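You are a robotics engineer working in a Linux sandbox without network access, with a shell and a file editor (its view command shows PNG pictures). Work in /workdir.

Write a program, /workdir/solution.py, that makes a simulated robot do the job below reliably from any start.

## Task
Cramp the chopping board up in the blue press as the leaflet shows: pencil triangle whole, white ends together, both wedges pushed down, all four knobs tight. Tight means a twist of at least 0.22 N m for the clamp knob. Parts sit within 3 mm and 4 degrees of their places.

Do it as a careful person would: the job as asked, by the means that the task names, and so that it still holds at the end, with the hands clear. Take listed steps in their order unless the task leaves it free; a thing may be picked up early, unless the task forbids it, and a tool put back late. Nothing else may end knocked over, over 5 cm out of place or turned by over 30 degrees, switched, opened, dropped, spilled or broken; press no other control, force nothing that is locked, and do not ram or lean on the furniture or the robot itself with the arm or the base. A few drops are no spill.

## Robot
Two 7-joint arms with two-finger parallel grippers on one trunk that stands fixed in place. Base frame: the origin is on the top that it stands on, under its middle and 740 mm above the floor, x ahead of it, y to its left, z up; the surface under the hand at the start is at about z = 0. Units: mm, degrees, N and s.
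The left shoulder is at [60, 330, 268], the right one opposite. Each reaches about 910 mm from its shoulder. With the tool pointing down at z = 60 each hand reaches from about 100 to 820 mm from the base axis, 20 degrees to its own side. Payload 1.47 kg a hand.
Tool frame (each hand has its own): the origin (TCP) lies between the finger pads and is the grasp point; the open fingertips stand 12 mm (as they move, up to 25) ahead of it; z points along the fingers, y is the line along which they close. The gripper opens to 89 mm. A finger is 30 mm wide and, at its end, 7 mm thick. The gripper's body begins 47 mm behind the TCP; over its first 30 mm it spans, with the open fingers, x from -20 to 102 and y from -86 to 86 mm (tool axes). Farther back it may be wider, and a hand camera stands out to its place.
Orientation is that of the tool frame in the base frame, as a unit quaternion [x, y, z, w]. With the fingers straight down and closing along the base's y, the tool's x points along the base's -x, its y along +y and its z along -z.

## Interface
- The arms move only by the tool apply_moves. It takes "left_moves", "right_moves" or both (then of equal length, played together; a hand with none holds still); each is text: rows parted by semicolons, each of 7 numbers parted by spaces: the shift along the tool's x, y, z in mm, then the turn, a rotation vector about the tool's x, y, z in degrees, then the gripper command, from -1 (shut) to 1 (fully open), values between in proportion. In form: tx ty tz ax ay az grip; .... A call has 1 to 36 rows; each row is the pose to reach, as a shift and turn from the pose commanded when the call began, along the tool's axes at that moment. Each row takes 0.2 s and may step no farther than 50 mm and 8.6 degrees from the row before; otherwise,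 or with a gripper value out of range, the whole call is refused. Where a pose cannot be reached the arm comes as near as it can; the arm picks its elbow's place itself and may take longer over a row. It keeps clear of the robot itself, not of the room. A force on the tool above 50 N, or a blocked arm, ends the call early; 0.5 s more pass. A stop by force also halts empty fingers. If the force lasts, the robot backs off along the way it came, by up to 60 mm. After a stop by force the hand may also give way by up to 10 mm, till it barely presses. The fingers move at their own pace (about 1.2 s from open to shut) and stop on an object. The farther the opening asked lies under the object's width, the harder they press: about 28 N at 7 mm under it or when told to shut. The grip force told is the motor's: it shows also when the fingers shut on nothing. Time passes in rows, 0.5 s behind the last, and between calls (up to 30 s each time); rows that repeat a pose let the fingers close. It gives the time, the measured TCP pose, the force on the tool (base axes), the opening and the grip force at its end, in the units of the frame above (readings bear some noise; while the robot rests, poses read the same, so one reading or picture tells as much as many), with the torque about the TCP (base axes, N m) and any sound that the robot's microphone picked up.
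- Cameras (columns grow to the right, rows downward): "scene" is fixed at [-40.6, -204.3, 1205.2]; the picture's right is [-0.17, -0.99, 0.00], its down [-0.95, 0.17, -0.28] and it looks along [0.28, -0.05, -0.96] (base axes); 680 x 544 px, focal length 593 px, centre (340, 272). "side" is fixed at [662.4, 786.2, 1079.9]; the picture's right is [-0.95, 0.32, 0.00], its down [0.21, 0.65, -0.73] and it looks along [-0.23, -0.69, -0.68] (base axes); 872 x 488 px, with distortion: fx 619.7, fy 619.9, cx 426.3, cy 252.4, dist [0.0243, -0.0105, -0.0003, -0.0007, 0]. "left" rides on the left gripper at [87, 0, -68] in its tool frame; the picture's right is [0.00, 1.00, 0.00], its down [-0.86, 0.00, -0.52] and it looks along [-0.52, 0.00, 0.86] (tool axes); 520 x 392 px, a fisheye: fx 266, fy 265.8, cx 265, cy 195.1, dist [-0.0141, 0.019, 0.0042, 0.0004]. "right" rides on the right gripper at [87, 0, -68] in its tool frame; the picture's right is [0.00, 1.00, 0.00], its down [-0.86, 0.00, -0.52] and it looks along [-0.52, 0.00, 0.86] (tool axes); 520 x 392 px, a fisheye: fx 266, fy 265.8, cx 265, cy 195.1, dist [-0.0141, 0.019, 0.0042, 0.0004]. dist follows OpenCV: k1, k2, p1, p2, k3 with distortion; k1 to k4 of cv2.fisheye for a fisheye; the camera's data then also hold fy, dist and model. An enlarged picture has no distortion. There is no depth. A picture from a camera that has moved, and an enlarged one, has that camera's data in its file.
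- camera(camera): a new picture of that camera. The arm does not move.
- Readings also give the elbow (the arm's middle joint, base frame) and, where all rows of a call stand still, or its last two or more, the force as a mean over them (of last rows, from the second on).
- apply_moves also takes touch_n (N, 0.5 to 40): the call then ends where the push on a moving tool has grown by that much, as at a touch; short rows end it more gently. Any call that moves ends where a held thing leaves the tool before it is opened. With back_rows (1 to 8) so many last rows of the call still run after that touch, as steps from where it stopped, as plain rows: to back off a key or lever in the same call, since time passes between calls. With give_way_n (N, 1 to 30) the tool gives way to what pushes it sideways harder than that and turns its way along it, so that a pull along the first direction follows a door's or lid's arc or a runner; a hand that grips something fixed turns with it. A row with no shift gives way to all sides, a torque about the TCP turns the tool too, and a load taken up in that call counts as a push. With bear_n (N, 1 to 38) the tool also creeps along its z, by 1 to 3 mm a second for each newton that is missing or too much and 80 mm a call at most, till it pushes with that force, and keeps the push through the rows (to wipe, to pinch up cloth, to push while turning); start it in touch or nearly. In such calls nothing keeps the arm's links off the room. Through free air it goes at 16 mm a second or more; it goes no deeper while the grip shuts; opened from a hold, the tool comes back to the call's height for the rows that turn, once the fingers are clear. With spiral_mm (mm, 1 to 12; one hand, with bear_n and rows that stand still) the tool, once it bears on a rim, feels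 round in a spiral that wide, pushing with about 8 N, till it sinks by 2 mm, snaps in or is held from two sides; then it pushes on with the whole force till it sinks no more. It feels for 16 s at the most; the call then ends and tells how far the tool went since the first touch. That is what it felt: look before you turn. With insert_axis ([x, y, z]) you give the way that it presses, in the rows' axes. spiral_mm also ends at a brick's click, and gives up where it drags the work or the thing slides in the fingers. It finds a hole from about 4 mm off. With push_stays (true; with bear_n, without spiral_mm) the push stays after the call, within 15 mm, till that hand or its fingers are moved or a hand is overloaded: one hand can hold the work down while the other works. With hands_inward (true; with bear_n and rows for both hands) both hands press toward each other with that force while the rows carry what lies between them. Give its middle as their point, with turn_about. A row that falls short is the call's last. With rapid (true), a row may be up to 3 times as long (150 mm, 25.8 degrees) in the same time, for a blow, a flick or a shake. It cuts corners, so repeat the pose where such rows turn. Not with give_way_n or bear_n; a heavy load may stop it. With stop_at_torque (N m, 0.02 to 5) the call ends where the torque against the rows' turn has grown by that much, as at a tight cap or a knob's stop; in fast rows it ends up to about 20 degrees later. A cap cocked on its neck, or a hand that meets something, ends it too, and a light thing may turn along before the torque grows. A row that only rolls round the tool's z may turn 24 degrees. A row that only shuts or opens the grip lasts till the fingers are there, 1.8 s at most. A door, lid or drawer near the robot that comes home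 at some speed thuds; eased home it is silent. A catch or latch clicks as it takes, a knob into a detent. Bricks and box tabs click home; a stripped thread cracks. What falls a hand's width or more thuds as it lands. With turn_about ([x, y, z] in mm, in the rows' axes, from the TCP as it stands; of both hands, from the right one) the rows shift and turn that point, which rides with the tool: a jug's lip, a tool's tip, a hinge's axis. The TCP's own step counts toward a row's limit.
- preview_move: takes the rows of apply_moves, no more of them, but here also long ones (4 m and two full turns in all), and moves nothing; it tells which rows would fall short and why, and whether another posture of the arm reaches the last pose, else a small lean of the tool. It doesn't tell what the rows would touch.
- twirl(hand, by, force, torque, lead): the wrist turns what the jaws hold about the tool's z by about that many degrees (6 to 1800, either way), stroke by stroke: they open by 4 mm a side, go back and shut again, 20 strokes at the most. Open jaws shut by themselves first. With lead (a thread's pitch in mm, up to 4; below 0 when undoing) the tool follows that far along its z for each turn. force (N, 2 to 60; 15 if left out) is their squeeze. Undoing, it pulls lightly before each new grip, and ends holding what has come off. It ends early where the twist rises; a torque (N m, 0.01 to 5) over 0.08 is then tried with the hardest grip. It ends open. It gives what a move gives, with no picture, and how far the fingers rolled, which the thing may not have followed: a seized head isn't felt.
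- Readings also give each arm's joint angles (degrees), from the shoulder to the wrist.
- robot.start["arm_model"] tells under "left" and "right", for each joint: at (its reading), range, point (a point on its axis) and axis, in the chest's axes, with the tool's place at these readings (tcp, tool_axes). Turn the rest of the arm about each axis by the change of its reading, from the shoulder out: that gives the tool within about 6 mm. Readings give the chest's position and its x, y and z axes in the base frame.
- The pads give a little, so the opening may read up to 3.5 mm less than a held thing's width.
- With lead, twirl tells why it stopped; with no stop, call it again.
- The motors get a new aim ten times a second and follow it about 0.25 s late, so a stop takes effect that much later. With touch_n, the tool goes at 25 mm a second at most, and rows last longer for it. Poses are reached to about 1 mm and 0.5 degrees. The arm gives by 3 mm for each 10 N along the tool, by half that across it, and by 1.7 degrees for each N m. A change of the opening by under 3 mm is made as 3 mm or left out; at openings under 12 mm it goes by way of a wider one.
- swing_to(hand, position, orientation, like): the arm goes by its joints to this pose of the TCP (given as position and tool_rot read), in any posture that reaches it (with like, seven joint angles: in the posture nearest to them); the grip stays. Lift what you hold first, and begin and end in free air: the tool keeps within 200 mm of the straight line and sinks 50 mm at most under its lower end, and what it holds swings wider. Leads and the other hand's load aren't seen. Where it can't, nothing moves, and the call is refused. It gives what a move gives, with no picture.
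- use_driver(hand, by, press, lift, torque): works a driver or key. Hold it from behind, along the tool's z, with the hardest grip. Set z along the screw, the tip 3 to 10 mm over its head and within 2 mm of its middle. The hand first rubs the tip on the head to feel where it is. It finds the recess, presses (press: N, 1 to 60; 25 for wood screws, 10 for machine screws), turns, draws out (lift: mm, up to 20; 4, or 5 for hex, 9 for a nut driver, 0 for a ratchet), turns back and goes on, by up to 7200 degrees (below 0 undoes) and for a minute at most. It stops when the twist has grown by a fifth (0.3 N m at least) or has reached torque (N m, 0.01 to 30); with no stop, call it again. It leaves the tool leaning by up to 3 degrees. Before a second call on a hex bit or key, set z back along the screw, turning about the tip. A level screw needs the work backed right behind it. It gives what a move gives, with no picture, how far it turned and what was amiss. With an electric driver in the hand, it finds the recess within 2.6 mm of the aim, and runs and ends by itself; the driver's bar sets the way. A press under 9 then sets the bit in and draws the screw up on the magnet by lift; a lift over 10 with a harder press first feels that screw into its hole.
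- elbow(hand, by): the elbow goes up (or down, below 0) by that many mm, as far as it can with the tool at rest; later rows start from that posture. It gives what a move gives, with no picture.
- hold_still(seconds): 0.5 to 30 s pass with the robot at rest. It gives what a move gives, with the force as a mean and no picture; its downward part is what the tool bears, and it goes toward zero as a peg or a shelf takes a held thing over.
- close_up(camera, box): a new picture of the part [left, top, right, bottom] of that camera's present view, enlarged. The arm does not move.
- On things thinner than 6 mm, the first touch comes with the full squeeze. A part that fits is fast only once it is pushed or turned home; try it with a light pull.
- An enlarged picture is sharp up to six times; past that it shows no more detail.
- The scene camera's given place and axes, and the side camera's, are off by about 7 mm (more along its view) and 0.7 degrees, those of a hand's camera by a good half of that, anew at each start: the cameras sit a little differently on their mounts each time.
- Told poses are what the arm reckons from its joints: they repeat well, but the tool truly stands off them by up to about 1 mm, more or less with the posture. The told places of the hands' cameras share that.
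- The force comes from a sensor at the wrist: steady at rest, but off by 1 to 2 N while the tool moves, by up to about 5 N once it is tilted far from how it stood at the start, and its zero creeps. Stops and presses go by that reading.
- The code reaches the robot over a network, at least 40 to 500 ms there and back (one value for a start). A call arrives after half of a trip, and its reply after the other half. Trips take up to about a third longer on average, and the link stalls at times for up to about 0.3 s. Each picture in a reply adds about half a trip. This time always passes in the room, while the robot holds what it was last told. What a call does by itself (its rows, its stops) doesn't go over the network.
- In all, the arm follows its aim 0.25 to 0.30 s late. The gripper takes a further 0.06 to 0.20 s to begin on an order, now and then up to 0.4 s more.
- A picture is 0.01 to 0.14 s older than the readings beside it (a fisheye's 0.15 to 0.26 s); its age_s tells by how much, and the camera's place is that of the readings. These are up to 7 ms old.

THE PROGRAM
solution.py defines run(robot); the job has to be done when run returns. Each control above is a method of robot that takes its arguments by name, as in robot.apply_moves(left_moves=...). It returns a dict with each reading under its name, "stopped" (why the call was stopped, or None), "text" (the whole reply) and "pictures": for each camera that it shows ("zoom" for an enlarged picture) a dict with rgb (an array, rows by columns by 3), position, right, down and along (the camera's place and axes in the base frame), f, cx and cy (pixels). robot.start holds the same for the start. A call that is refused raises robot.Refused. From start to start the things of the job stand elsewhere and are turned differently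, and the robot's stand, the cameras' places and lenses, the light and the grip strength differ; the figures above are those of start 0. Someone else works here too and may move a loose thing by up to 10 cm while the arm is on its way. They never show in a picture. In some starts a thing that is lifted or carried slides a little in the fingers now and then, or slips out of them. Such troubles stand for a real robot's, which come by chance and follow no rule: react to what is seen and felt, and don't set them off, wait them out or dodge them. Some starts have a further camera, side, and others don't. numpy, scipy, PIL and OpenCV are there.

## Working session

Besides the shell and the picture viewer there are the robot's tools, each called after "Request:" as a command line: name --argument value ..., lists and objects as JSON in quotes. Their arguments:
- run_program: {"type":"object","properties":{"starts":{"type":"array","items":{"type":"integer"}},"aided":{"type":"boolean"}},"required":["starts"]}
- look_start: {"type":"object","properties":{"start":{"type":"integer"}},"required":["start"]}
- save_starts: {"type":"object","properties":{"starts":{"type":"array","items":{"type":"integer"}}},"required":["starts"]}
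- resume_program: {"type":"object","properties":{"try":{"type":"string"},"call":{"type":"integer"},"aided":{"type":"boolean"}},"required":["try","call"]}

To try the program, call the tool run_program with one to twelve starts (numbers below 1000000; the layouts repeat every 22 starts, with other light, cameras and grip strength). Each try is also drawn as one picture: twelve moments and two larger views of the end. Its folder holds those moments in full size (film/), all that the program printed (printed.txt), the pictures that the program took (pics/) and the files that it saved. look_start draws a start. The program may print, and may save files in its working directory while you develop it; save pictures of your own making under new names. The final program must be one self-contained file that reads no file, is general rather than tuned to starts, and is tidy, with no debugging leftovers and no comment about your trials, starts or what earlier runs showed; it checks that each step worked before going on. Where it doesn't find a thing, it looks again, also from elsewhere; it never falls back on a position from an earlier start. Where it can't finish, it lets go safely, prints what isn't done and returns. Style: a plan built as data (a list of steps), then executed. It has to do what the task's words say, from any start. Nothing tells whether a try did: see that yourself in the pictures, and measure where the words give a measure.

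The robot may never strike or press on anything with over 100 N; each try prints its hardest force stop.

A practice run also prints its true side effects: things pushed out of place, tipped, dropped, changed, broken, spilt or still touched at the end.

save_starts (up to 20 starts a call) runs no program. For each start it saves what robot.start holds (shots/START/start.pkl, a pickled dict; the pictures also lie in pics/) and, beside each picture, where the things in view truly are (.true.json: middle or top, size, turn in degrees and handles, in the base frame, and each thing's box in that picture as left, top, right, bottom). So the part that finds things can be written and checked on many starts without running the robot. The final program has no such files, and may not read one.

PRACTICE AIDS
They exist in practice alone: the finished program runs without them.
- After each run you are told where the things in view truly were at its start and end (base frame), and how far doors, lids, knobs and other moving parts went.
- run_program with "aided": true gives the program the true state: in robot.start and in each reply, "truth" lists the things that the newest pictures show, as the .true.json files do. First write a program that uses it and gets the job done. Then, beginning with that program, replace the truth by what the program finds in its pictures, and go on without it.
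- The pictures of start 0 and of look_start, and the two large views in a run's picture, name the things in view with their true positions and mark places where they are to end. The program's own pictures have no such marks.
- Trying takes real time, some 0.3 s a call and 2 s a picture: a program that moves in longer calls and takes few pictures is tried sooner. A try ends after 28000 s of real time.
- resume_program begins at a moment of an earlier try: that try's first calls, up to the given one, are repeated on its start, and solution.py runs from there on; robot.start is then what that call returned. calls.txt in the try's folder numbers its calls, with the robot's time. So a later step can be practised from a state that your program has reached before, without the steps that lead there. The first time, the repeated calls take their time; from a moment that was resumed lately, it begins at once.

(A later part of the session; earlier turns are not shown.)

```bash
cd /workdir; sed -n 292,338p src/e_job.py; cat src/d_arm.py
```

```text
                if self.locate(arm, part, yaw_of(part.at)) and (move := plan(arm)):
                    pick_up(arm, part, move[0])
                    set_down(arm, move[1])
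                return
        if self.locate(self.nearest_arm(part.at[:3, 3]), part, yaw_of(part.at)):
            self.loosen(part)

    def drag(self, arm, part, way):
        """Slides a part by that way, with the shut fingertips pressed on its top."""
        middle = np.array(part.at[:3, 3])
        line = middle + np.outer(np.arange(40), (0, 0, 1))
        tips = flat(*line[part.distance(line) < 0][-1], yaw_of(part.at)) @ DOWN
        arm.opening = 0
        tools = (backed(tips @ flat(yaw=turn) @ turned(y=pitch), fingertip(0))
                 for pitch in (0, 20, -20) for turn in (0, 180, 90, -90))
        tool = next((tool for tool in tools if arm.reaches(tool) and arm.reaches(flat(*way) @ tool)
                     and arm.room(raised(tool, 12), 4) >= 4), None)
        if tool is None:
            raise Trouble(f"the {part.name} is out of reach")
        arm.travel(raised(tool, 25))
        arm.grip(0)
        arm.feel(raised(tool, -8), 2, 1.5)
        arm.bear(7)
        arm.follow(arm.line(arm.tool, flat(*way) @ arm.tool, 2), bear_n=7)
        arm.lift(30)
        part.at = flat(*way) @ part.at

    def loosen(self, part):
        """Drags a part that leaves the fingers no room to where it has the most."""
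        arm, things = self.nearest_arm(part.at[:3, 3]), self.bench.things(part)
        core = moved(part.at, part.shape.points * (1 - 3 / part.shape.size))
        core = core[core[:, 2] > core[:, 2].min() + 4]

        def gain(way):
            if min(clearance(core + share * way, things, 1) for share in (0.3, 0.6, 1)) <= 0:
                return -1
            return clearance(core + way, things) - 0.1 * norm(way) + 10 * (arm.polar(flat(*way) @ part.at)[0] > 230)
        self.drag(arm, part, max((flat(yaw=yaw_of(part.at) + turn)[:3, 0] * length
                                  for turn in range(0, 360, 45) for length in (12, 25, 50)), key=gain))
        part.lose()

    def put_aside(self, arm):
        for moves, resting in ways_down(arm.held, arm.hold, arm.width):
            place = self.spare_place(arm, arm.held, arm.hold, resting, moves, {})
            if place is not None:
                return set_down(arm, place)
        raise Trouble(f"there is no free place for the {arm.held.name}")
# ---------------------------------------------------------------- an arm

WIDE_OPEN = 89.0
SHOULDER_HEIGHT, WRIST_BACK, WRIST_OUT = 268.0, 247.0, 76.0
FOLDED, STRETCHED, MOST_TWIST = 132.0, 642.0, 160.0
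CARRY_HEIGHT = 130.0
PARKING_BEARINGS = {"left": 105.0, "right": -55.0}
CAMERA = np.array([87.0, 0.0, -68.0])


class Arm:
    """One arm with its gripper and camera, and what it holds."""

    def __init__(self, robot, side, bench):
        self.robot, self.side, self.bench = robot, side, bench
        self.base, self.eye = ARM_BASES[side], Eye()
        self.handed = 1 if side == "right" else -1
        self.other_shoulder = SHOULDERS["left" if side == "right" else "right"]
        self.held = self.hold = self.held_width = None
        self.read(robot.start)
        self.opening = self.width

    def read(self, reply):
        def reading(name):
            return np.array(reply[f"{self.side}_{name}"], float)
        self.tool = pose(reading("position"), Rotation.from_quat(reading("tool_rot")).as_rotvec(degrees=True))
        self.force, self.moment, self.joints = reading("force"), reading("moment"), reading("joint angles")
        self.width, self.stopped = float(reading("gripper_width")), reply["stopped"] or ""
        if self.held and self.width < self.held_width - 5:
            part, self.held = self.held, None
            part.last_seen = (self.tool @ self.hold)[:3, 3]
            raise Trouble(f"the {part.name} slipped out of the fingers")

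    # -- reach and room

    def polar(self, tool):
        """A tool pose as radius, bearing, height, twist and two angles of lean."""
        offset = tool[:2, 3] - self.base
        bearing = np.degrees(np.arctan2(offset[1], offset[0]))
        local = flat(yaw=-bearing) @ tool @ DOWN
        lean = unit(np.cross((0, 0, 1), local[:3, 2])) * tilt_of(local)
        return np.array([norm(offset), bearing, tool[2, 3], yaw_of(turned(*-lean) @ local), lean[0], lean[1]])

    def from_polar(self, radius, bearing, height, twist, *lean):
        return flat(*self.base, 0, bearing) @ pose((radius, 0, height), (*lean, 0)) @ flat(yaw=twist) @ DOWN

    def reaches(self, tool):
        wrist = tool[:3, 3] - WRIST_BACK * tool[:3, 2]
        out = norm(wrist[:2] - self.base) - WRIST_OUT
        stretch = np.hypot(out, wrist[2] - SHOULDER_HEIGHT)
        twist, _, inward = self.polar(tool)[3:]
        spare = 45 * (tilt_of(tool @ DOWN) > 30)
        return (out > 20 + spare and FOLDED + spare <= stretch <= STRETCHED - spare
                and abs(twist) <= MOST_TWIST + 0.5 - 0.7 * spare and inward > -28)

    def obstacles(self, part):
        return self.bench.near(part.at, part.shape.radius + 330, part) + [self.other_shoulder]

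    def room(self, tool, enough, hold=None, part=None):
        """How much room the hand has at that pose, with what it holds."""
        part, hold = part or self.held, self.hold if hold is None else hold
        points = hand_points(tool, part.shape.size[1] if part else self.opening)
        if part:
            points = np.vstack([points, moved(tool @ hold, part.shape.points)])
        return min(clearance(points, self.bench.things(part) + [self.other_shoulder], enough), points[:, 2].min())

    # -- moving

    def order(self, control, **details):
        try:
            self.read(control(**details))
        except self.robot.Refused as refusal:
            raise Trouble(f"the {self.side} arm refused a move: {refusal}") from refusal

    def play(self, rows, **options):
        """Sends rows of shift and turn; tells whether one of the options ended them early."""
        grip = np.clip(2 * self.opening / WIDE_OPEN - 1, -1, 1)
        text = "; ".join(" ".join(f"{value:.3f}" for value in (*row, grip)) for row in rows)
        self.order(self.robot.apply_moves, **{f"{self.side}_moves": text}, **options)
        if self.stopped and not options:
            raise Trouble(f"the {self.side} arm was stopped: {self.stopped}")
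        return bool(self.stopped)

    def follow(self, poses, rest=2, **options):
        for start in range(0, len(poses), 20):
            ways = [inv(self.tool) @ goal for goal in poses[start:start + 20]]
            if self.play([(*way[:3, 3], *turn_of(way)) for way in self.line(np.eye(4), ways[0], 48, 8.4) + ways[1:]
                          + ways[-1:] * rest], **options):
                return True
            short = inv(self.tool) @ poses[start + len(ways) - 1]
            if not options and (norm(short[:3, 3]) > 15 or norm(turn_of(short)) > 6):
                raise Trouble(f"the {self.side} arm fell short of its aim")
        return False

    @staticmethod
    def line(first, last, step, turn=7.5):
        way = inv(first) @ last
        count = int(max(norm(way[:3, 3]) / step, norm(turn_of(way)) / turn)) + 1
        return [between(first, last, (k + 1) / count) for k in range(count)]

    def move(self, goal, step=30):
        self.follow(self.line(self.tool, goal, step))

    def feel(self, goal, force, step=3):
        """Goes toward the goal slowly; tells whether it touched something on the way."""
        return self.follow(self.line(self.tool, goal, step), touch_n=force)

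    def shift(self, way):
        self.play([(*way @ self.tool[:3, :3], 0, 0, 0)] * 2)

    def press(self, goal, most, patience=0):
        """Pushes straight down to the goal with that force at most, making up for how the arm gives; then eases off."""
        aim, unloaded, stalls = self.tool[:3, 3].copy(), self.force, 0
        for _ in range(50):
            way, force = goal[:3, 3] - self.tool[:3, 3], self.force - unloaded
            stalls += force[2] > most
            if way[2] > -0.4 or stalls > patience:
                break
            down = 0 if force[2] > most else np.clip(way[2], -2.5 if force[2] < most - 8 else -1.4, -1.4)
            step = np.r_[0.7 * way[:2] + 0.2 * force[:2], down]
            self.shift(step)
            aim += step
        self.shift(self.tool[:3, 3] - aim)

    def lift(self, by):
        self.move(raised(self.tool, by), 15)

    def arc(self, start, end, height, bulge):
        """A way round the arm's base, no lower than that height, as a list of poses."""
        start, end = start.copy(), end.copy()
        start[2], end[2] = max(start[2], height), max(end[2], height)
        change = end - start
        length = norm([abs(change[0]) + 3 * abs(bulge), np.radians(change[1]) * max(start[0], end[0]), change[2]])
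        count = int(max(length / 38, np.hypot(change[1] + change[3], norm(change[4:]) + 0.5 * abs(change[1])) / 7)) + 1
        poses = []
        for share in np.linspace(0, 1, count + 1):
            radius, *rest = start + share * change
            farthest = WRIST_OUT + np.sqrt(STRETCHED ** 2 - (rest[1] + WRIST_BACK - SHOULDER_HEIGHT) ** 2)
            poses.append(self.from_polar(min(radius + bulge * np.sin(np.pi * share), max(farthest, min(start[0], end[0]))), *rest))
        return poses

    def travel(self, goal, lowest=CARRY_HEIGHT):
        """Goes up, round and down to the goal, on the lowest way that has room."""
        start, end = self.polar(self.tool), self.polar(goal)
        wound = -self.handed * self.joints[6]
        start[3] = wound + wrapped(start[3] - wound)
        best, way = 1.0, None
        for height, bulge in itertools.product((lowest, 170, 230, 340), (0, 70, -70, 150)):
            poses = self.arc(start, end, height, bulge)
            if bulge >= 0 or min(self.polar(tool)[0] for tool in poses) > 220:
                room = min(self.room(tool, 16) for tool in poses)
                if room > best + 0.5:
                    best, way = room, poses
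                if room >= 16:
                    break
        if way is None:
            raise Trouble(f"the {self.side} arm has no clear way")
        stops = [self.tool] + way + [goal]
        self.follow([tool for first, last in zip(stops, stops[1:]) if not np.allclose(first, last, atol=0.02)
                     for tool in self.line(first, last, 45)] or [goal])
        if abs(self.joints[4]) > 35 and tilt_of(goal @ DOWN) < 8:
            self.order(self.robot.elbow, hand=self.side, by=250)

    def clear_of(self, tool):
        """The nearest pose with room: above that one with a part in hand, else back along the fingers."""
        poses = [raised(tool, by) if self.held else backed(tool, by) for by in range(14, 150, 8)]
        return next((near for near in poses if self.room(near, 14) >= 14), poses[-1])

    def park(self):
        """Goes out of the way, and there back to the plain posture with the elbow up."""
        bearing = PARKING_BEARINGS[self.side]
        parked = self.from_polar(420, bearing, 360, 0, 0, 0)
        if norm(self.tool[:3, 3] - parked[:3, 3]) > 20:
            self.travel(parked)
        if abs(self.joints[2]) > 30:
            self.order(self.robot.swing_to, hand=self.side, position=parked[:3, 3].tolist(),
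                       orientation=Rotation.from_matrix(parked[:3, :3]).as_quat().tolist(),
                       like=[self.handed * bearing, -10, 0, 110, 0, 80, 0])

    def grip(self, opening):
        self.opening = opening
        self.play([np.zeros(6)])

    def let_go(self, margin):
        part, self.held = self.held, None
        part.put(self.tool @ self.hold)
        self.grip(min(self.width + margin, WIDE_OPEN))

    def roll(self, angle, step, **options):
        count = int(abs(angle) / step - 1e-6) + 1
        return self.play([(0, 0, 0, 0, 0, angle * (k + 1) / count) for k in range(count)], **options)

    def bear(self, force, seconds=0.6, **options):
        return self.play([np.zeros(6)] * round(5 * seconds), bear_n=force, **options)

    # -- looking

    def look(self):
        picture = self.robot.camera(camera=self.side)["pictures"][self.side]
        return View(picture, self.eye, self.tool, self.width)

    @staticmethod
    def viewpoint(x, y, height, yaw, pitch):
        """The tool pose that puts the camera at that place."""
        return flat(x, y, height, yaw) @ DOWN @ turned(y=pitch) @ pose(-CAMERA)

    def look_at(self, point, yaw, height=230):
        """Takes a picture from above that point, or from as near to that as the arm can."""
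        self.opening = WIDE_OPEN
        inward = unit(self.base - point[:2])
        for back, up, turn in itertools.product((0, 50, -50, 110, 180), (0, 70, 150), (0, 180, 90, -90)):
            tool = self.viewpoint(*(point[:2] + back * inward), height + up, yaw + turn, 20)
            if self.reaches(tool) and self.room(tool, 20) >= 20:
                self.travel(tool)
                return self.look()
        raise Trouble(f"the {self.side} hand can't look there")

    def check_hold(self):
        """Sees how the held part lies in the fingers now."""
        view, pads = self.look(), pose((0, 0, fingertip(self.width) - 6))

        def refit(hold):
            def placing(values, _):
                return self.tool @ pads @ pose(values[:3], (0, values[3], values[4])) @ inv(pads) @ hold
            fit = align(self.held.shape, [view], placing, (1, 0.3, 2, 1.5, 0.3), (6, 4, 3, 2, 1.5, 1.5))
            return fit.support, inv(self.tool) @ placing(fit.values, view)
        support, hold = refit(self.hold)
        if support < 0.65:
            slides = [pose((dx, 0, dz)) @ pads @ turned(y=pitch) @ inv(pads) @ self.hold
                      for dx, dz, pitch in itertools.product((-7, 0, 7), (0, 6), (-8, 0, 8))]
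            support, hold = max([(support + 0.12, hold)] + [refit(slid) for slid in slides], key=lambda found: found[0])
        if support < 0.5:
            raise Trouble(f"the {self.held.name} is not seen in the fingers")
        self.hold = hold

    def carrying(self, at):
        """The tool pose that puts the held part at that pose."""
        return at @ inv(self.hold)

    def held_at(self):
        return self.tool @ self.hold
```

```bash
cd /workdir; cat src/a_geo.py src/c_bench.py
```

```text
"""Cramps the chopping board up in the blue press, as the leaflet shows.

Both hand cameras survey the bench and are calibrated on the press. PLAN, at the
end of the file, lists the leaflet's steps; each step fetches its part, looks at
how it lies in the fingers, puts it in place by touch and checks the result.
Units are mm, degrees and N. Poses are 4 x 4 matrices. The press's frame has x
toward its back fence and y toward its side fence, with the origin on the bench.
"""
import itertools
from collections import namedtuple

import cv2
import numpy as np
from numpy.linalg import inv, norm
from scipy.optimize import linear_sum_assignment
from scipy.spatial.transform import Rotation


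class Trouble(Exception):
    """Something did not work, so that the step has to be tried again."""


# ---------------------------------------------------------------- geometry

def pose(shift=(0, 0, 0), turn=(0, 0, 0)):
    matrix = np.eye(4)
    matrix[:3, :3] = cv2.Rodrigues(np.radians(np.array(turn, float)))[0]
    matrix[:3, 3] = shift
    return matrix


def flat(x=0.0, y=0.0, z=0.0, yaw=0.0):
    return pose((x, y, z), (0, 0, yaw))


def turned(x=0.0, y=0.0, z=0.0):
    return pose(turn=(x, y, z))


FLIPPED = DOWN = turned(x=180)


def moved(matrix, points):
    return np.asarray(points, float) @ matrix[:3, :3].T + matrix[:3, 3]


def turn_of(matrix):
    return Rotation.from_matrix(matrix[:3, :3]).as_rotvec(degrees=True)


def yaw_of(matrix):
    return np.degrees(np.arctan2(matrix[1, 0], matrix[0, 0]))


def level(matrix):
    """The upright frame that has the same origin and heading."""
    return flat(*matrix[:3, 3], yaw_of(matrix))


def raised(matrix, by):
    return flat(z=by) @ matrix


def backed(tool, by):
    return tool @ flat(z=-by)


def between(first, last, share):
    way = inv(first) @ last
    return first @ pose(share * way[:3, 3], share * turn_of(way))


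def tilt_of(matrix):
    return np.degrees(np.arccos(np.clip(matrix[2, 2], -1, 1)))


def unit(vectors):
    return vectors / (norm(vectors, axis=-1, keepdims=True) + 1e-12)


def wrapped(angle):
    return (angle + 180) % 360 - 180


def ramp(value, low, high):
    return np.clip((value - low) / (high - low), 0, 1)


def block(x, y, z, top_x=None, top_y=None):
    """The two end faces of a box, or of a tapered one."""
    def face(xs, ys, height):
        (x0, x1), (y0, y1) = sorted(xs), sorted(ys)
        return [(x0, y0, height), (x1, y0, height), (x1, y1, height), (x0, y1, height)]
    return np.array([face(x, y, z[0]), face(top_x or x, top_y or y, z[1])], float)


def centred(length, width, height):
    return block((-length / 2, length / 2), (-width / 2, width / 2), (-height / 2, height / 2))


def post(x, y, radius, z, sides=8):
    """The two end faces of an upright cylinder."""
    angles = np.arange(sides) * 2 * np.pi / sides
    return np.array([[(x + radius * np.cos(a), y + radius * np.sin(a), h) for a in angles] for h in z])


class Shape:
    """A body made of convex prisms, with its planes, edges and points on its skin."""

    def __init__(self, prisms, spacing=7.0):
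        self.prisms = prisms
        self.corners = np.concatenate([prism.reshape(-1, 3) for prism in prisms])
        self.size = np.ptp(self.corners, axis=0)
        self.radius = norm(self.corners, axis=1).max()
        self.planes, edges, skin = [], [], []
        for low, top in prisms:
            n = len(low)
            faces = [np.array([low[i], low[(i + 1) % n], top[(i + 1) % n], top[i]]) for i in range(n)] + [low, top]
            middle = (low.mean(0) + top.mean(0)) / 2
            normals = unit(np.array([np.cross(f[2] - f[0], f[3] - f[1]) for f in faces]))
            normals *= np.sign([normal @ (f.mean(0) - middle) for normal, f in zip(normals, faces)])[:, None]
            self.planes.append((normals, np.array([normal @ f[0] for normal, f in zip(normals, faces)])))
            for i in range(n):
                edges += [(low[i], low[(i + 1) % n], normals[i], normals[n]),
                          (top[i], top[(i + 1) % n], normals[i], normals[n + 1]),
                          (low[i], top[i], normals[i], normals[i - 1])]
            for face, normal in zip(faces, normals):
                quads = [face] if len(face) == 4 else [
                    (face[i], face[(i + 1) % n], face.mean(0), face.mean(0)) for i in range(n)]
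                for a, b, c, d in quads:
                    s, t = (np.linspace(0, 1, int(norm(side) / spacing) + 2) for side in (b - a, d - a))
                    s, t = (grid.reshape(-1, 1) for grid in np.meshgrid(s, t))
                    points = (1 - t) * (a + s * (b - a)) + t * (d + s * (c - d))
                    skin.append(np.hstack([points, np.tile(normal, (len(points), 1))]))
        self.edges = np.array(edges)
        self.skin, self.skin_normals = np.hsplit(np.concatenate(skin), 2)
        self.points = np.unique(self.skin.round(2), axis=0)
        first, last, normal_a, normal_b = self.edges.transpose(1, 0, 2)
        lengths = norm(last - first, axis=1)
        counts = np.int32(np.ceil(lengths / max(self.radius / 5, 10)))
        edge = np.repeat(np.arange(len(counts)), counts)
        share = np.concatenate([(np.arange(count) + 0.5) / count for count in counts])[:, None]
        self.edge_spots = (first[edge] + share * (last - first)[edge], unit(last - first)[edge],
                           normal_a[edge], normal_b[edge], np.float32(lengths / counts)[edge])

    def distance(self, points):
        """How far points stay from the body at least; below zero inside."""
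        return np.min([(points @ normals.T - offsets).max(-1) for normals, offsets in self.planes], axis=0)

    def hides(self, points, eye):
        hidden = np.zeros(len(points), bool)
        for normals, offsets in self.planes:
            rate = (eye - points) @ normals.T
            share = (offsets - 0.3 - points @ normals.T) / np.where(np.abs(rate) < 1e-9, 1e-9, rate)
            enters = np.where(rate <= -1e-9, share, 0).max(1).clip(0)
            hidden |= enters < np.where(rate > -1e-9, share, 1).min(1).clip(None, 1)
        return hidden


class Thing:
    """A shape somewhere on the bench."""

    def __init__(self, name, kind, shape, at=None):
        self.name, self.kind, self.shape, self.at = name, kind, shape, at
        self.last_seen = self.place = self.height = None

    def lose(self):
        if self.at is not None:
            self.last_seen, self.at = self.at[:3, 3], None

    def put(self, at):
        """Notes where it is; strips and bars are the same either way up."""
        self.at = at @ FLIPPED if self.kind in ("strip", "bar") and at[2, 2] < 0 else at

    def distance(self, points):
        return self.shape.distance(moved(inv(self.at), points))

    def top(self):
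        return moved(self.at, self.shape.corners)[:, 2].max()


# ---------------------------------------------------------------- the things of the job

RAIL_TOP, BOARD_TOP, BAR_TOP, STUD_TOP = 30.0, 50.0, 72.0, 82.0
SIDE_FENCE, BACK_FENCE, STUD_X, STUD_Y = 142.0, 111.0, 75.0, 172.0
WEDGE_SLOPE = np.degrees(np.arctan(5 / 60))
STAVE_WIDTHS = (34, 44, 38, 46, 36, 42)
STRIP_WIDTH = 16
STAVE_PLACES = SIDE_FENCE - STRIP_WIDTH - np.cumsum(STAVE_WIDTHS) + np.array(STAVE_WIDTHS) / 2
PENCIL_TRIANGLE = np.array([(-52, 111), (52, 111), (0, -101)], float)

PRESS = Shape([block((-109.5, 124.5), (-194.5, 194.5), (0, 12)),
               block((60, 90), (-190, 190), (12, RAIL_TOP)),
               block((-90, -60), (-190, 190), (12, RAIL_TOP)),
               block((-105, 105), (SIDE_FENCE, 158), (12, 46)),
               block((BACK_FENCE, 124.5), (-110, 120), (12, 44)),
               block((-56, 56), (-185, -136.5), (12, 48), top_y=(-185, -142.5))]
              + [post(x, y, 3.8, (RAIL_TOP, STUD_TOP)) for x in (-STUD_X, STUD_X) for y in (-STUD_Y, STUD_Y)], 15)
LEAFLET = Shape([block((0, 200), (-210, 210), (0, 262), top_x=(138, 146))], 40)
SHEET = Shape([block((0, 2), (-210, 210), (0, 262), top_x=(139, 141))], 40)
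RACK = Shape([block((-25, 25), ys, (0, 28)) for ys in ((-42, -28.5), (-16.5, 16.5), (28.5, 42))], 10)
STRIP = Shape([centred(200, STRIP_WIDTH, 18)])
BAR = Shape([centred(380, 28, 22)])
WEDGE = Shape([block((-4, 4), (-15, 15), (-30, 30), top_x=(-9, 9))], 5)
KNOB = Shape([post(0, 0, 9.6, (-15, 0), 12), post(0, 0, 17, (0, 13), 16)], 6)
STAVES = [Shape([centred(220, width, 20)]) for width in STAVE_WIDTHS]

ARM_BASES = {"left": np.array([60.0, 330.0]), "right": np.array([60.0, -330.0])}
COLUMNS = [Thing("column", "robot", Shape([post(0, 0, radius, (0, height), 12)], 200), flat(x, y))
           for (x, y), radius, height in [(ARM_BASES["left"], 68, 340), (ARM_BASES["right"], 68, 340),
                                          ((0, 0), 70, 340)]]
SHOULDERS = {side: Thing("shoulder", "robot", Shape([post(0, 0, 120, (170, 600), 12)], 200), flat(*base))
             for side, base in ARM_BASES.items()}


def fingertip(opening):
    """How far the fingertips stand ahead of the tool's origin."""
    return float(np.interp(opening, (0, 10, 18, 28, 35, 45, 55, 70, 89),
                           (24.5, 25.1, 25.4, 25.2, 24.7, 23.7, 22, 18.8, 12.5)))


Gripper = namedtuple("Gripper", "fingers points")
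GRIPPERS = {}
GRIPPER_BODY = Shape([block((-38, 38), (-53, 53), (-47, -130)), block((20, 106), (-40, 40), (-50, -92)),
                      block((-60, -30), (-35, 35), (-85, -130)), post(0, 0, 55, (-130, -270))], 22)

WRIST = Shape([post(0, 0, 95, (-175, -320))], 40)


def gripper(opening):
    """The hand's shape at this opening, in the tool's frame."""
    opening = round(opening)
    if opening not in GRIPPERS:
        tip, prisms = fingertip(opening), []
        for side in (-1, 1):
            def span(inner, outer):
                return side * (opening / 2 + inner), side * (opening / 2 + outer)
            prisms += [block((-15, 15), span(0, 7), (tip, tip - 5.5)),
                       block((-15, 15), span(0, 12.5), (tip - 5.5, tip - 36)),
                       block((-17, 17), span(0, 14), (tip - 36, tip - 64), top_y=span(-8, 42))]
        fingers = Shape(prisms, 8)
        GRIPPERS[opening] = Gripper(fingers, np.vstack([fingers.points, GRIPPER_BODY.points]))
    return GRIPPERS[opening]


def hand_points(tool, opening):
    """Points on the hand at that pose; where it leans far, on the wrist too."""
    points = gripper(opening).points
    return moved(tool, np.vstack([points, WRIST.points]) if tilt_of(tool @ DOWN) > 30 else points)


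def clearance(points, things, enough=30.0):
    """The least distance between the points and the things, up to what is enough."""
    low, high, least = points.min(0), points.max(0), enough
    for thing in things:
        corners = moved(thing.at, thing.shape.corners)
        near, far = corners.min(0) - least - 0.1, corners.max(0) + least + 0.1
        if least > 0 and ((high < near) | (low > far)).any():
            continue
        close = points[((points > np.minimum(near, corners.min(0))) & (points < np.maximum(far, corners.max(0)))).all(1)]
        if len(close):
            least = min(least, thing.distance(close).min())
    return least


# ---------------------------------------------------------------- the bench

WHOLE_AREA = ((0, 800), (-1000, 450))
GOOD_FIT = 0.52


def around(point, reach):
    return tuple((value - reach, value + reach) for value in point[:2])


class Bench:
    """Where the press, the leaflet, the rack and the parts are, as far as they have been seen."""

    def __init__(self):
        self.press = Thing("press", "press", PRESS)
        self.leaflet = Thing("leaflet", "leaflet", LEAFLET)
        self.rack = Thing("rack", "rack", RACK)
        self.staves = [Thing(f"stave {k + 1}", "stave", shape) for k, shape in enumerate(STAVES)]
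        self.parts = self.staves + [
            Thing(kind, kind, shape) for kind, shape, count in
            (("strip", STRIP, 2), ("wedge", WEDGE, 2), ("bar", BAR, 2), ("knob", KNOB, 4)) for _ in range(count)]
        self.border = None

    def things(self, without=None):
        return [thing for thing in [self.press, self.leaflet, self.rack] + COLUMNS + self.parts
                if thing.at is not None and thing is not without]

    def near(self, at, reach, without=None):
        return [thing for thing in self.things(without)
                if norm(thing.at[:2, 3] - at[:2, 3]) < reach + thing.shape.radius]

    def find_press(self, views):
        image = plan_view("press", views, WHOLE_AREA, 20)
        score, x, y, yaw = spot(image, WHOLE_AREA, rectangle(*PRESS.size[:2]), np.arange(-90, 90, 2), 1, (99, 99))[0]
        if score < 0.5:
            raise Trouble("the press is not in sight")
        self.press.at, _ = settle(PRESS, flat(x, y, 0, yaw) @ flat(-7.5), views, (9, 7, 5, 3, 2))

    def find_leaflet(self, views):
        foot = [((3, 25), (-205, 205), 1.0), ((-25, -3), (-205, 205), -0.6),
                ((-5, 8), (220, 240), -0.2), ((-5, 8), (-240, -220), -0.2)]
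        image = plan_view("leaflet", views, WHOLE_AREA, 0, [self.press])
        score, x, y, yaw = spot(image, WHOLE_AREA, foot, np.arange(-60, 61, 2), 1, (99, 99))[0]
        if score < 0.3:
            raise Trouble("the leaflet is not in sight")
        self.leaflet.at, _ = settle(SHEET, flat(x, y, 0, yaw), views, (9, 7, 5, 3, 2))

    def find_rack(self, views):
        slots = [((-24, 24), (side * 17.5, side * 27.5), 0.5) for side in (-1, 1)]
        teeth = [((-24, 24), (-15, 15), -0.5), ((-24, 24), (30, 41), -0.25), ((-24, 24), (-41, -30), -0.25)]
        pattern = [(xs, sorted(ys), weight) for xs, ys, weight in slots + teeth]
        image = plan_view("rack", views, WHOLE_AREA, 28, [self.press, self.leaflet])
        best = GOOD_FIT
        for score, x, y, yaw in spot(image, WHOLE_AREA, pattern, np.arange(0, 180, 10), 4, (30, 30)):
            at, fit = settle(RACK, flat(x, y, 0, yaw), views, (3, 2, 1.5))
            if score > 0.3 and fit.support > best:
                best, self.rack.at = fit.support, at

    def judge(self, part, at, views, spans=(5, 3, 2, 1.5), free=False):
        """Fits the part near that pose; returns a score, the pose, and the share of it that is in sight."""
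        blockers = self.near(at, part.shape.radius + 120, part)
        at, fit = settle(part.shape, at, views, spans, blockers, free)
        like = likeness(part.kind, part.shape, at, views, blockers)
        return fit.support * ramp(like or 0, 0, 0.8), at, fit.seen

    def fits_in(self, part, at):
        core = moved(at, 0.5 * part.shape.points)
        return clearance(core, self.near(at, part.shape.radius, part), 1) > 0

    def recognise(self, staves, at, views):
        """Tells by its pencil marks which of the staves lies there, and which way round."""
        scores = pencil_match(at, views)
        k, way = np.unravel_index(scores.argmax(), scores.shape)
        stave = self.staves[k] if scores.max() > 0.65 and self.staves[k] in staves else None
        return stave, at @ flat(yaw=180 * way)

    def sightings(self, parts, views, area):
        """Places where one of these parts of a kind may be standing on the bench, as (score, part, pose)."""
        first = parts[0]
        length, width, height = first.shape.size
        long, resting = length > 100, flat(z=-first.shape.corners[:, 2].min())
        width = 40 if len(parts) > 1 and first.kind == "stave" else width + 2
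        image = plan_view(first.kind, views, area, (0.9 if long else 0.75) * height, [self.press, self.leaflet])
        peaks = spot(image, area, rectangle(max(length, 28), width), np.arange(0, 180, 3 if long else 30),
                     2 + sum(part.kind == first.kind for part in self.parts), (max(0.6 * length, 33), max(0.8 * width, 20)))
        found = []
        for (score, x, y, yaw), turn in itertools.product(peaks, range(0, 180, 45) if first.kind == "wedge" else [0]):
            part, at = first, flat(x, y, 0, yaw + turn) @ resting
            if score < 0.25 or not self.fits_in(part, at):
                continue
            if first.kind == "stave":
                part, at = self.recognise(parts, settle(STAVES[2], at, views, (5, 3))[0], views)
            if part:
                score, at, seen = self.judge(part, at, views, (7, 5, 3, 2, 1.5))
                found.append((score * ramp(seen, 0.2, 0.6), part, at))
        return sorted(found, key=lambda sighting: -sighting[0])

    def find_parts(self, parts, views, area):
        """Looks for those of the parts that are missing, standing on the bench as usual."""
        for kind in dict.fromkeys(part.kind for part in parts):
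            missing = [part for part in parts if part.kind == kind and part.at is None]
            for score, seen_part, at in self.sightings(missing, views, area) if missing else ():
                part = next((part for part in missing if part.at is None and part.shape is seen_part.shape), None)
                if score > GOOD_FIT and part and self.fits_in(part, at):
                    part.at = at

    def find_fallen(self, part, views, area):
        """Poses that a part may have, however it lies, as (score, pose) with the likeliest first."""
        found = []
        for at, leans in hunt(part, views, area, self.near(flat(*np.mean(area, axis=1)), np.ptp(area, axis=1).max(), part)):
            score, at, seen = self.judge(part, at, views, (3, 2, 1.5, 1), leans)
            if part.kind == "stave":
                faces = sorted((at, at @ FLIPPED), key=lambda face: face[2, 2])
                stave, at = next((known for known in (self.recognise(self.staves, face, views) for face in faces)
                                  if known[0]), (part, faces[0]))
                score *= stave is part
            if self.fits_in(part, at):
                found.append((score * ramp(seen, 0.2, 0.6) - 0.06 * leans, at))
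        return sorted(found, key=lambda sighting: -sighting[0])

    def refresh(self, view):
        """Follows the loose parts that this view shows well; one that is gone is sought nearby."""
        gone = []
        for part in self.parts:
            if part.at is not None and part.place is None and norm(part.at[:3, 3] - view.at[:3, 3]) < 400:
                score, at, seen = self.judge(part, part.at, [view])
                if seen > 0.75 and score > GOOD_FIT:
                    part.at = at
                elif seen > 0.6 and score < 0.8 * GOOD_FIT:
                    gone.append(part)
        for part in gone:
            part.lose()
        for part in gone:
            self.find_parts([part], [view], around(part.last_seen, 130 + part.shape.radius))

    def mark_border(self):
        """Notes the part of the bench that the things take up: anywhere in it a part can be put down."""
        corners = [moved(thing.at, thing.shape.corners)[:, :2] for thing in self.parts + [self.press] if thing.at is not None]
        self.border = cv2.convexHull(np.float32(np.concatenate(corners)))

    def free_places(self, part, resting, room):
        """Poses of the part, resting so on the bench with that much room around it, the nearest first."""
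        points = np.stack(np.meshgrid(np.arange(*WHOLE_AREA[0], 25), np.arange(*WHOLE_AREA[1], 25)), -1).reshape(-1, 2)
        start = part.last_seen if part.at is None else part.at[:3, 3]
        for x, y in points[np.argsort(norm(points - start[:2], axis=1))]:
            if cv2.pointPolygonTest(self.border, (float(x), float(y)), True) > 25:
                for yaw in range(0, 360, 45):
                    at = flat(x, y, 0, yaw) @ resting
                    inside = all(cv2.pointPolygonTest(self.border, (float(a), float(b)), False) > 0
                                 for a, b, _ in moved(at, part.shape.corners))
                    if inside and clearance(moved(at, part.shape.points), self.things(part), room) >= room:
                        yield at
```

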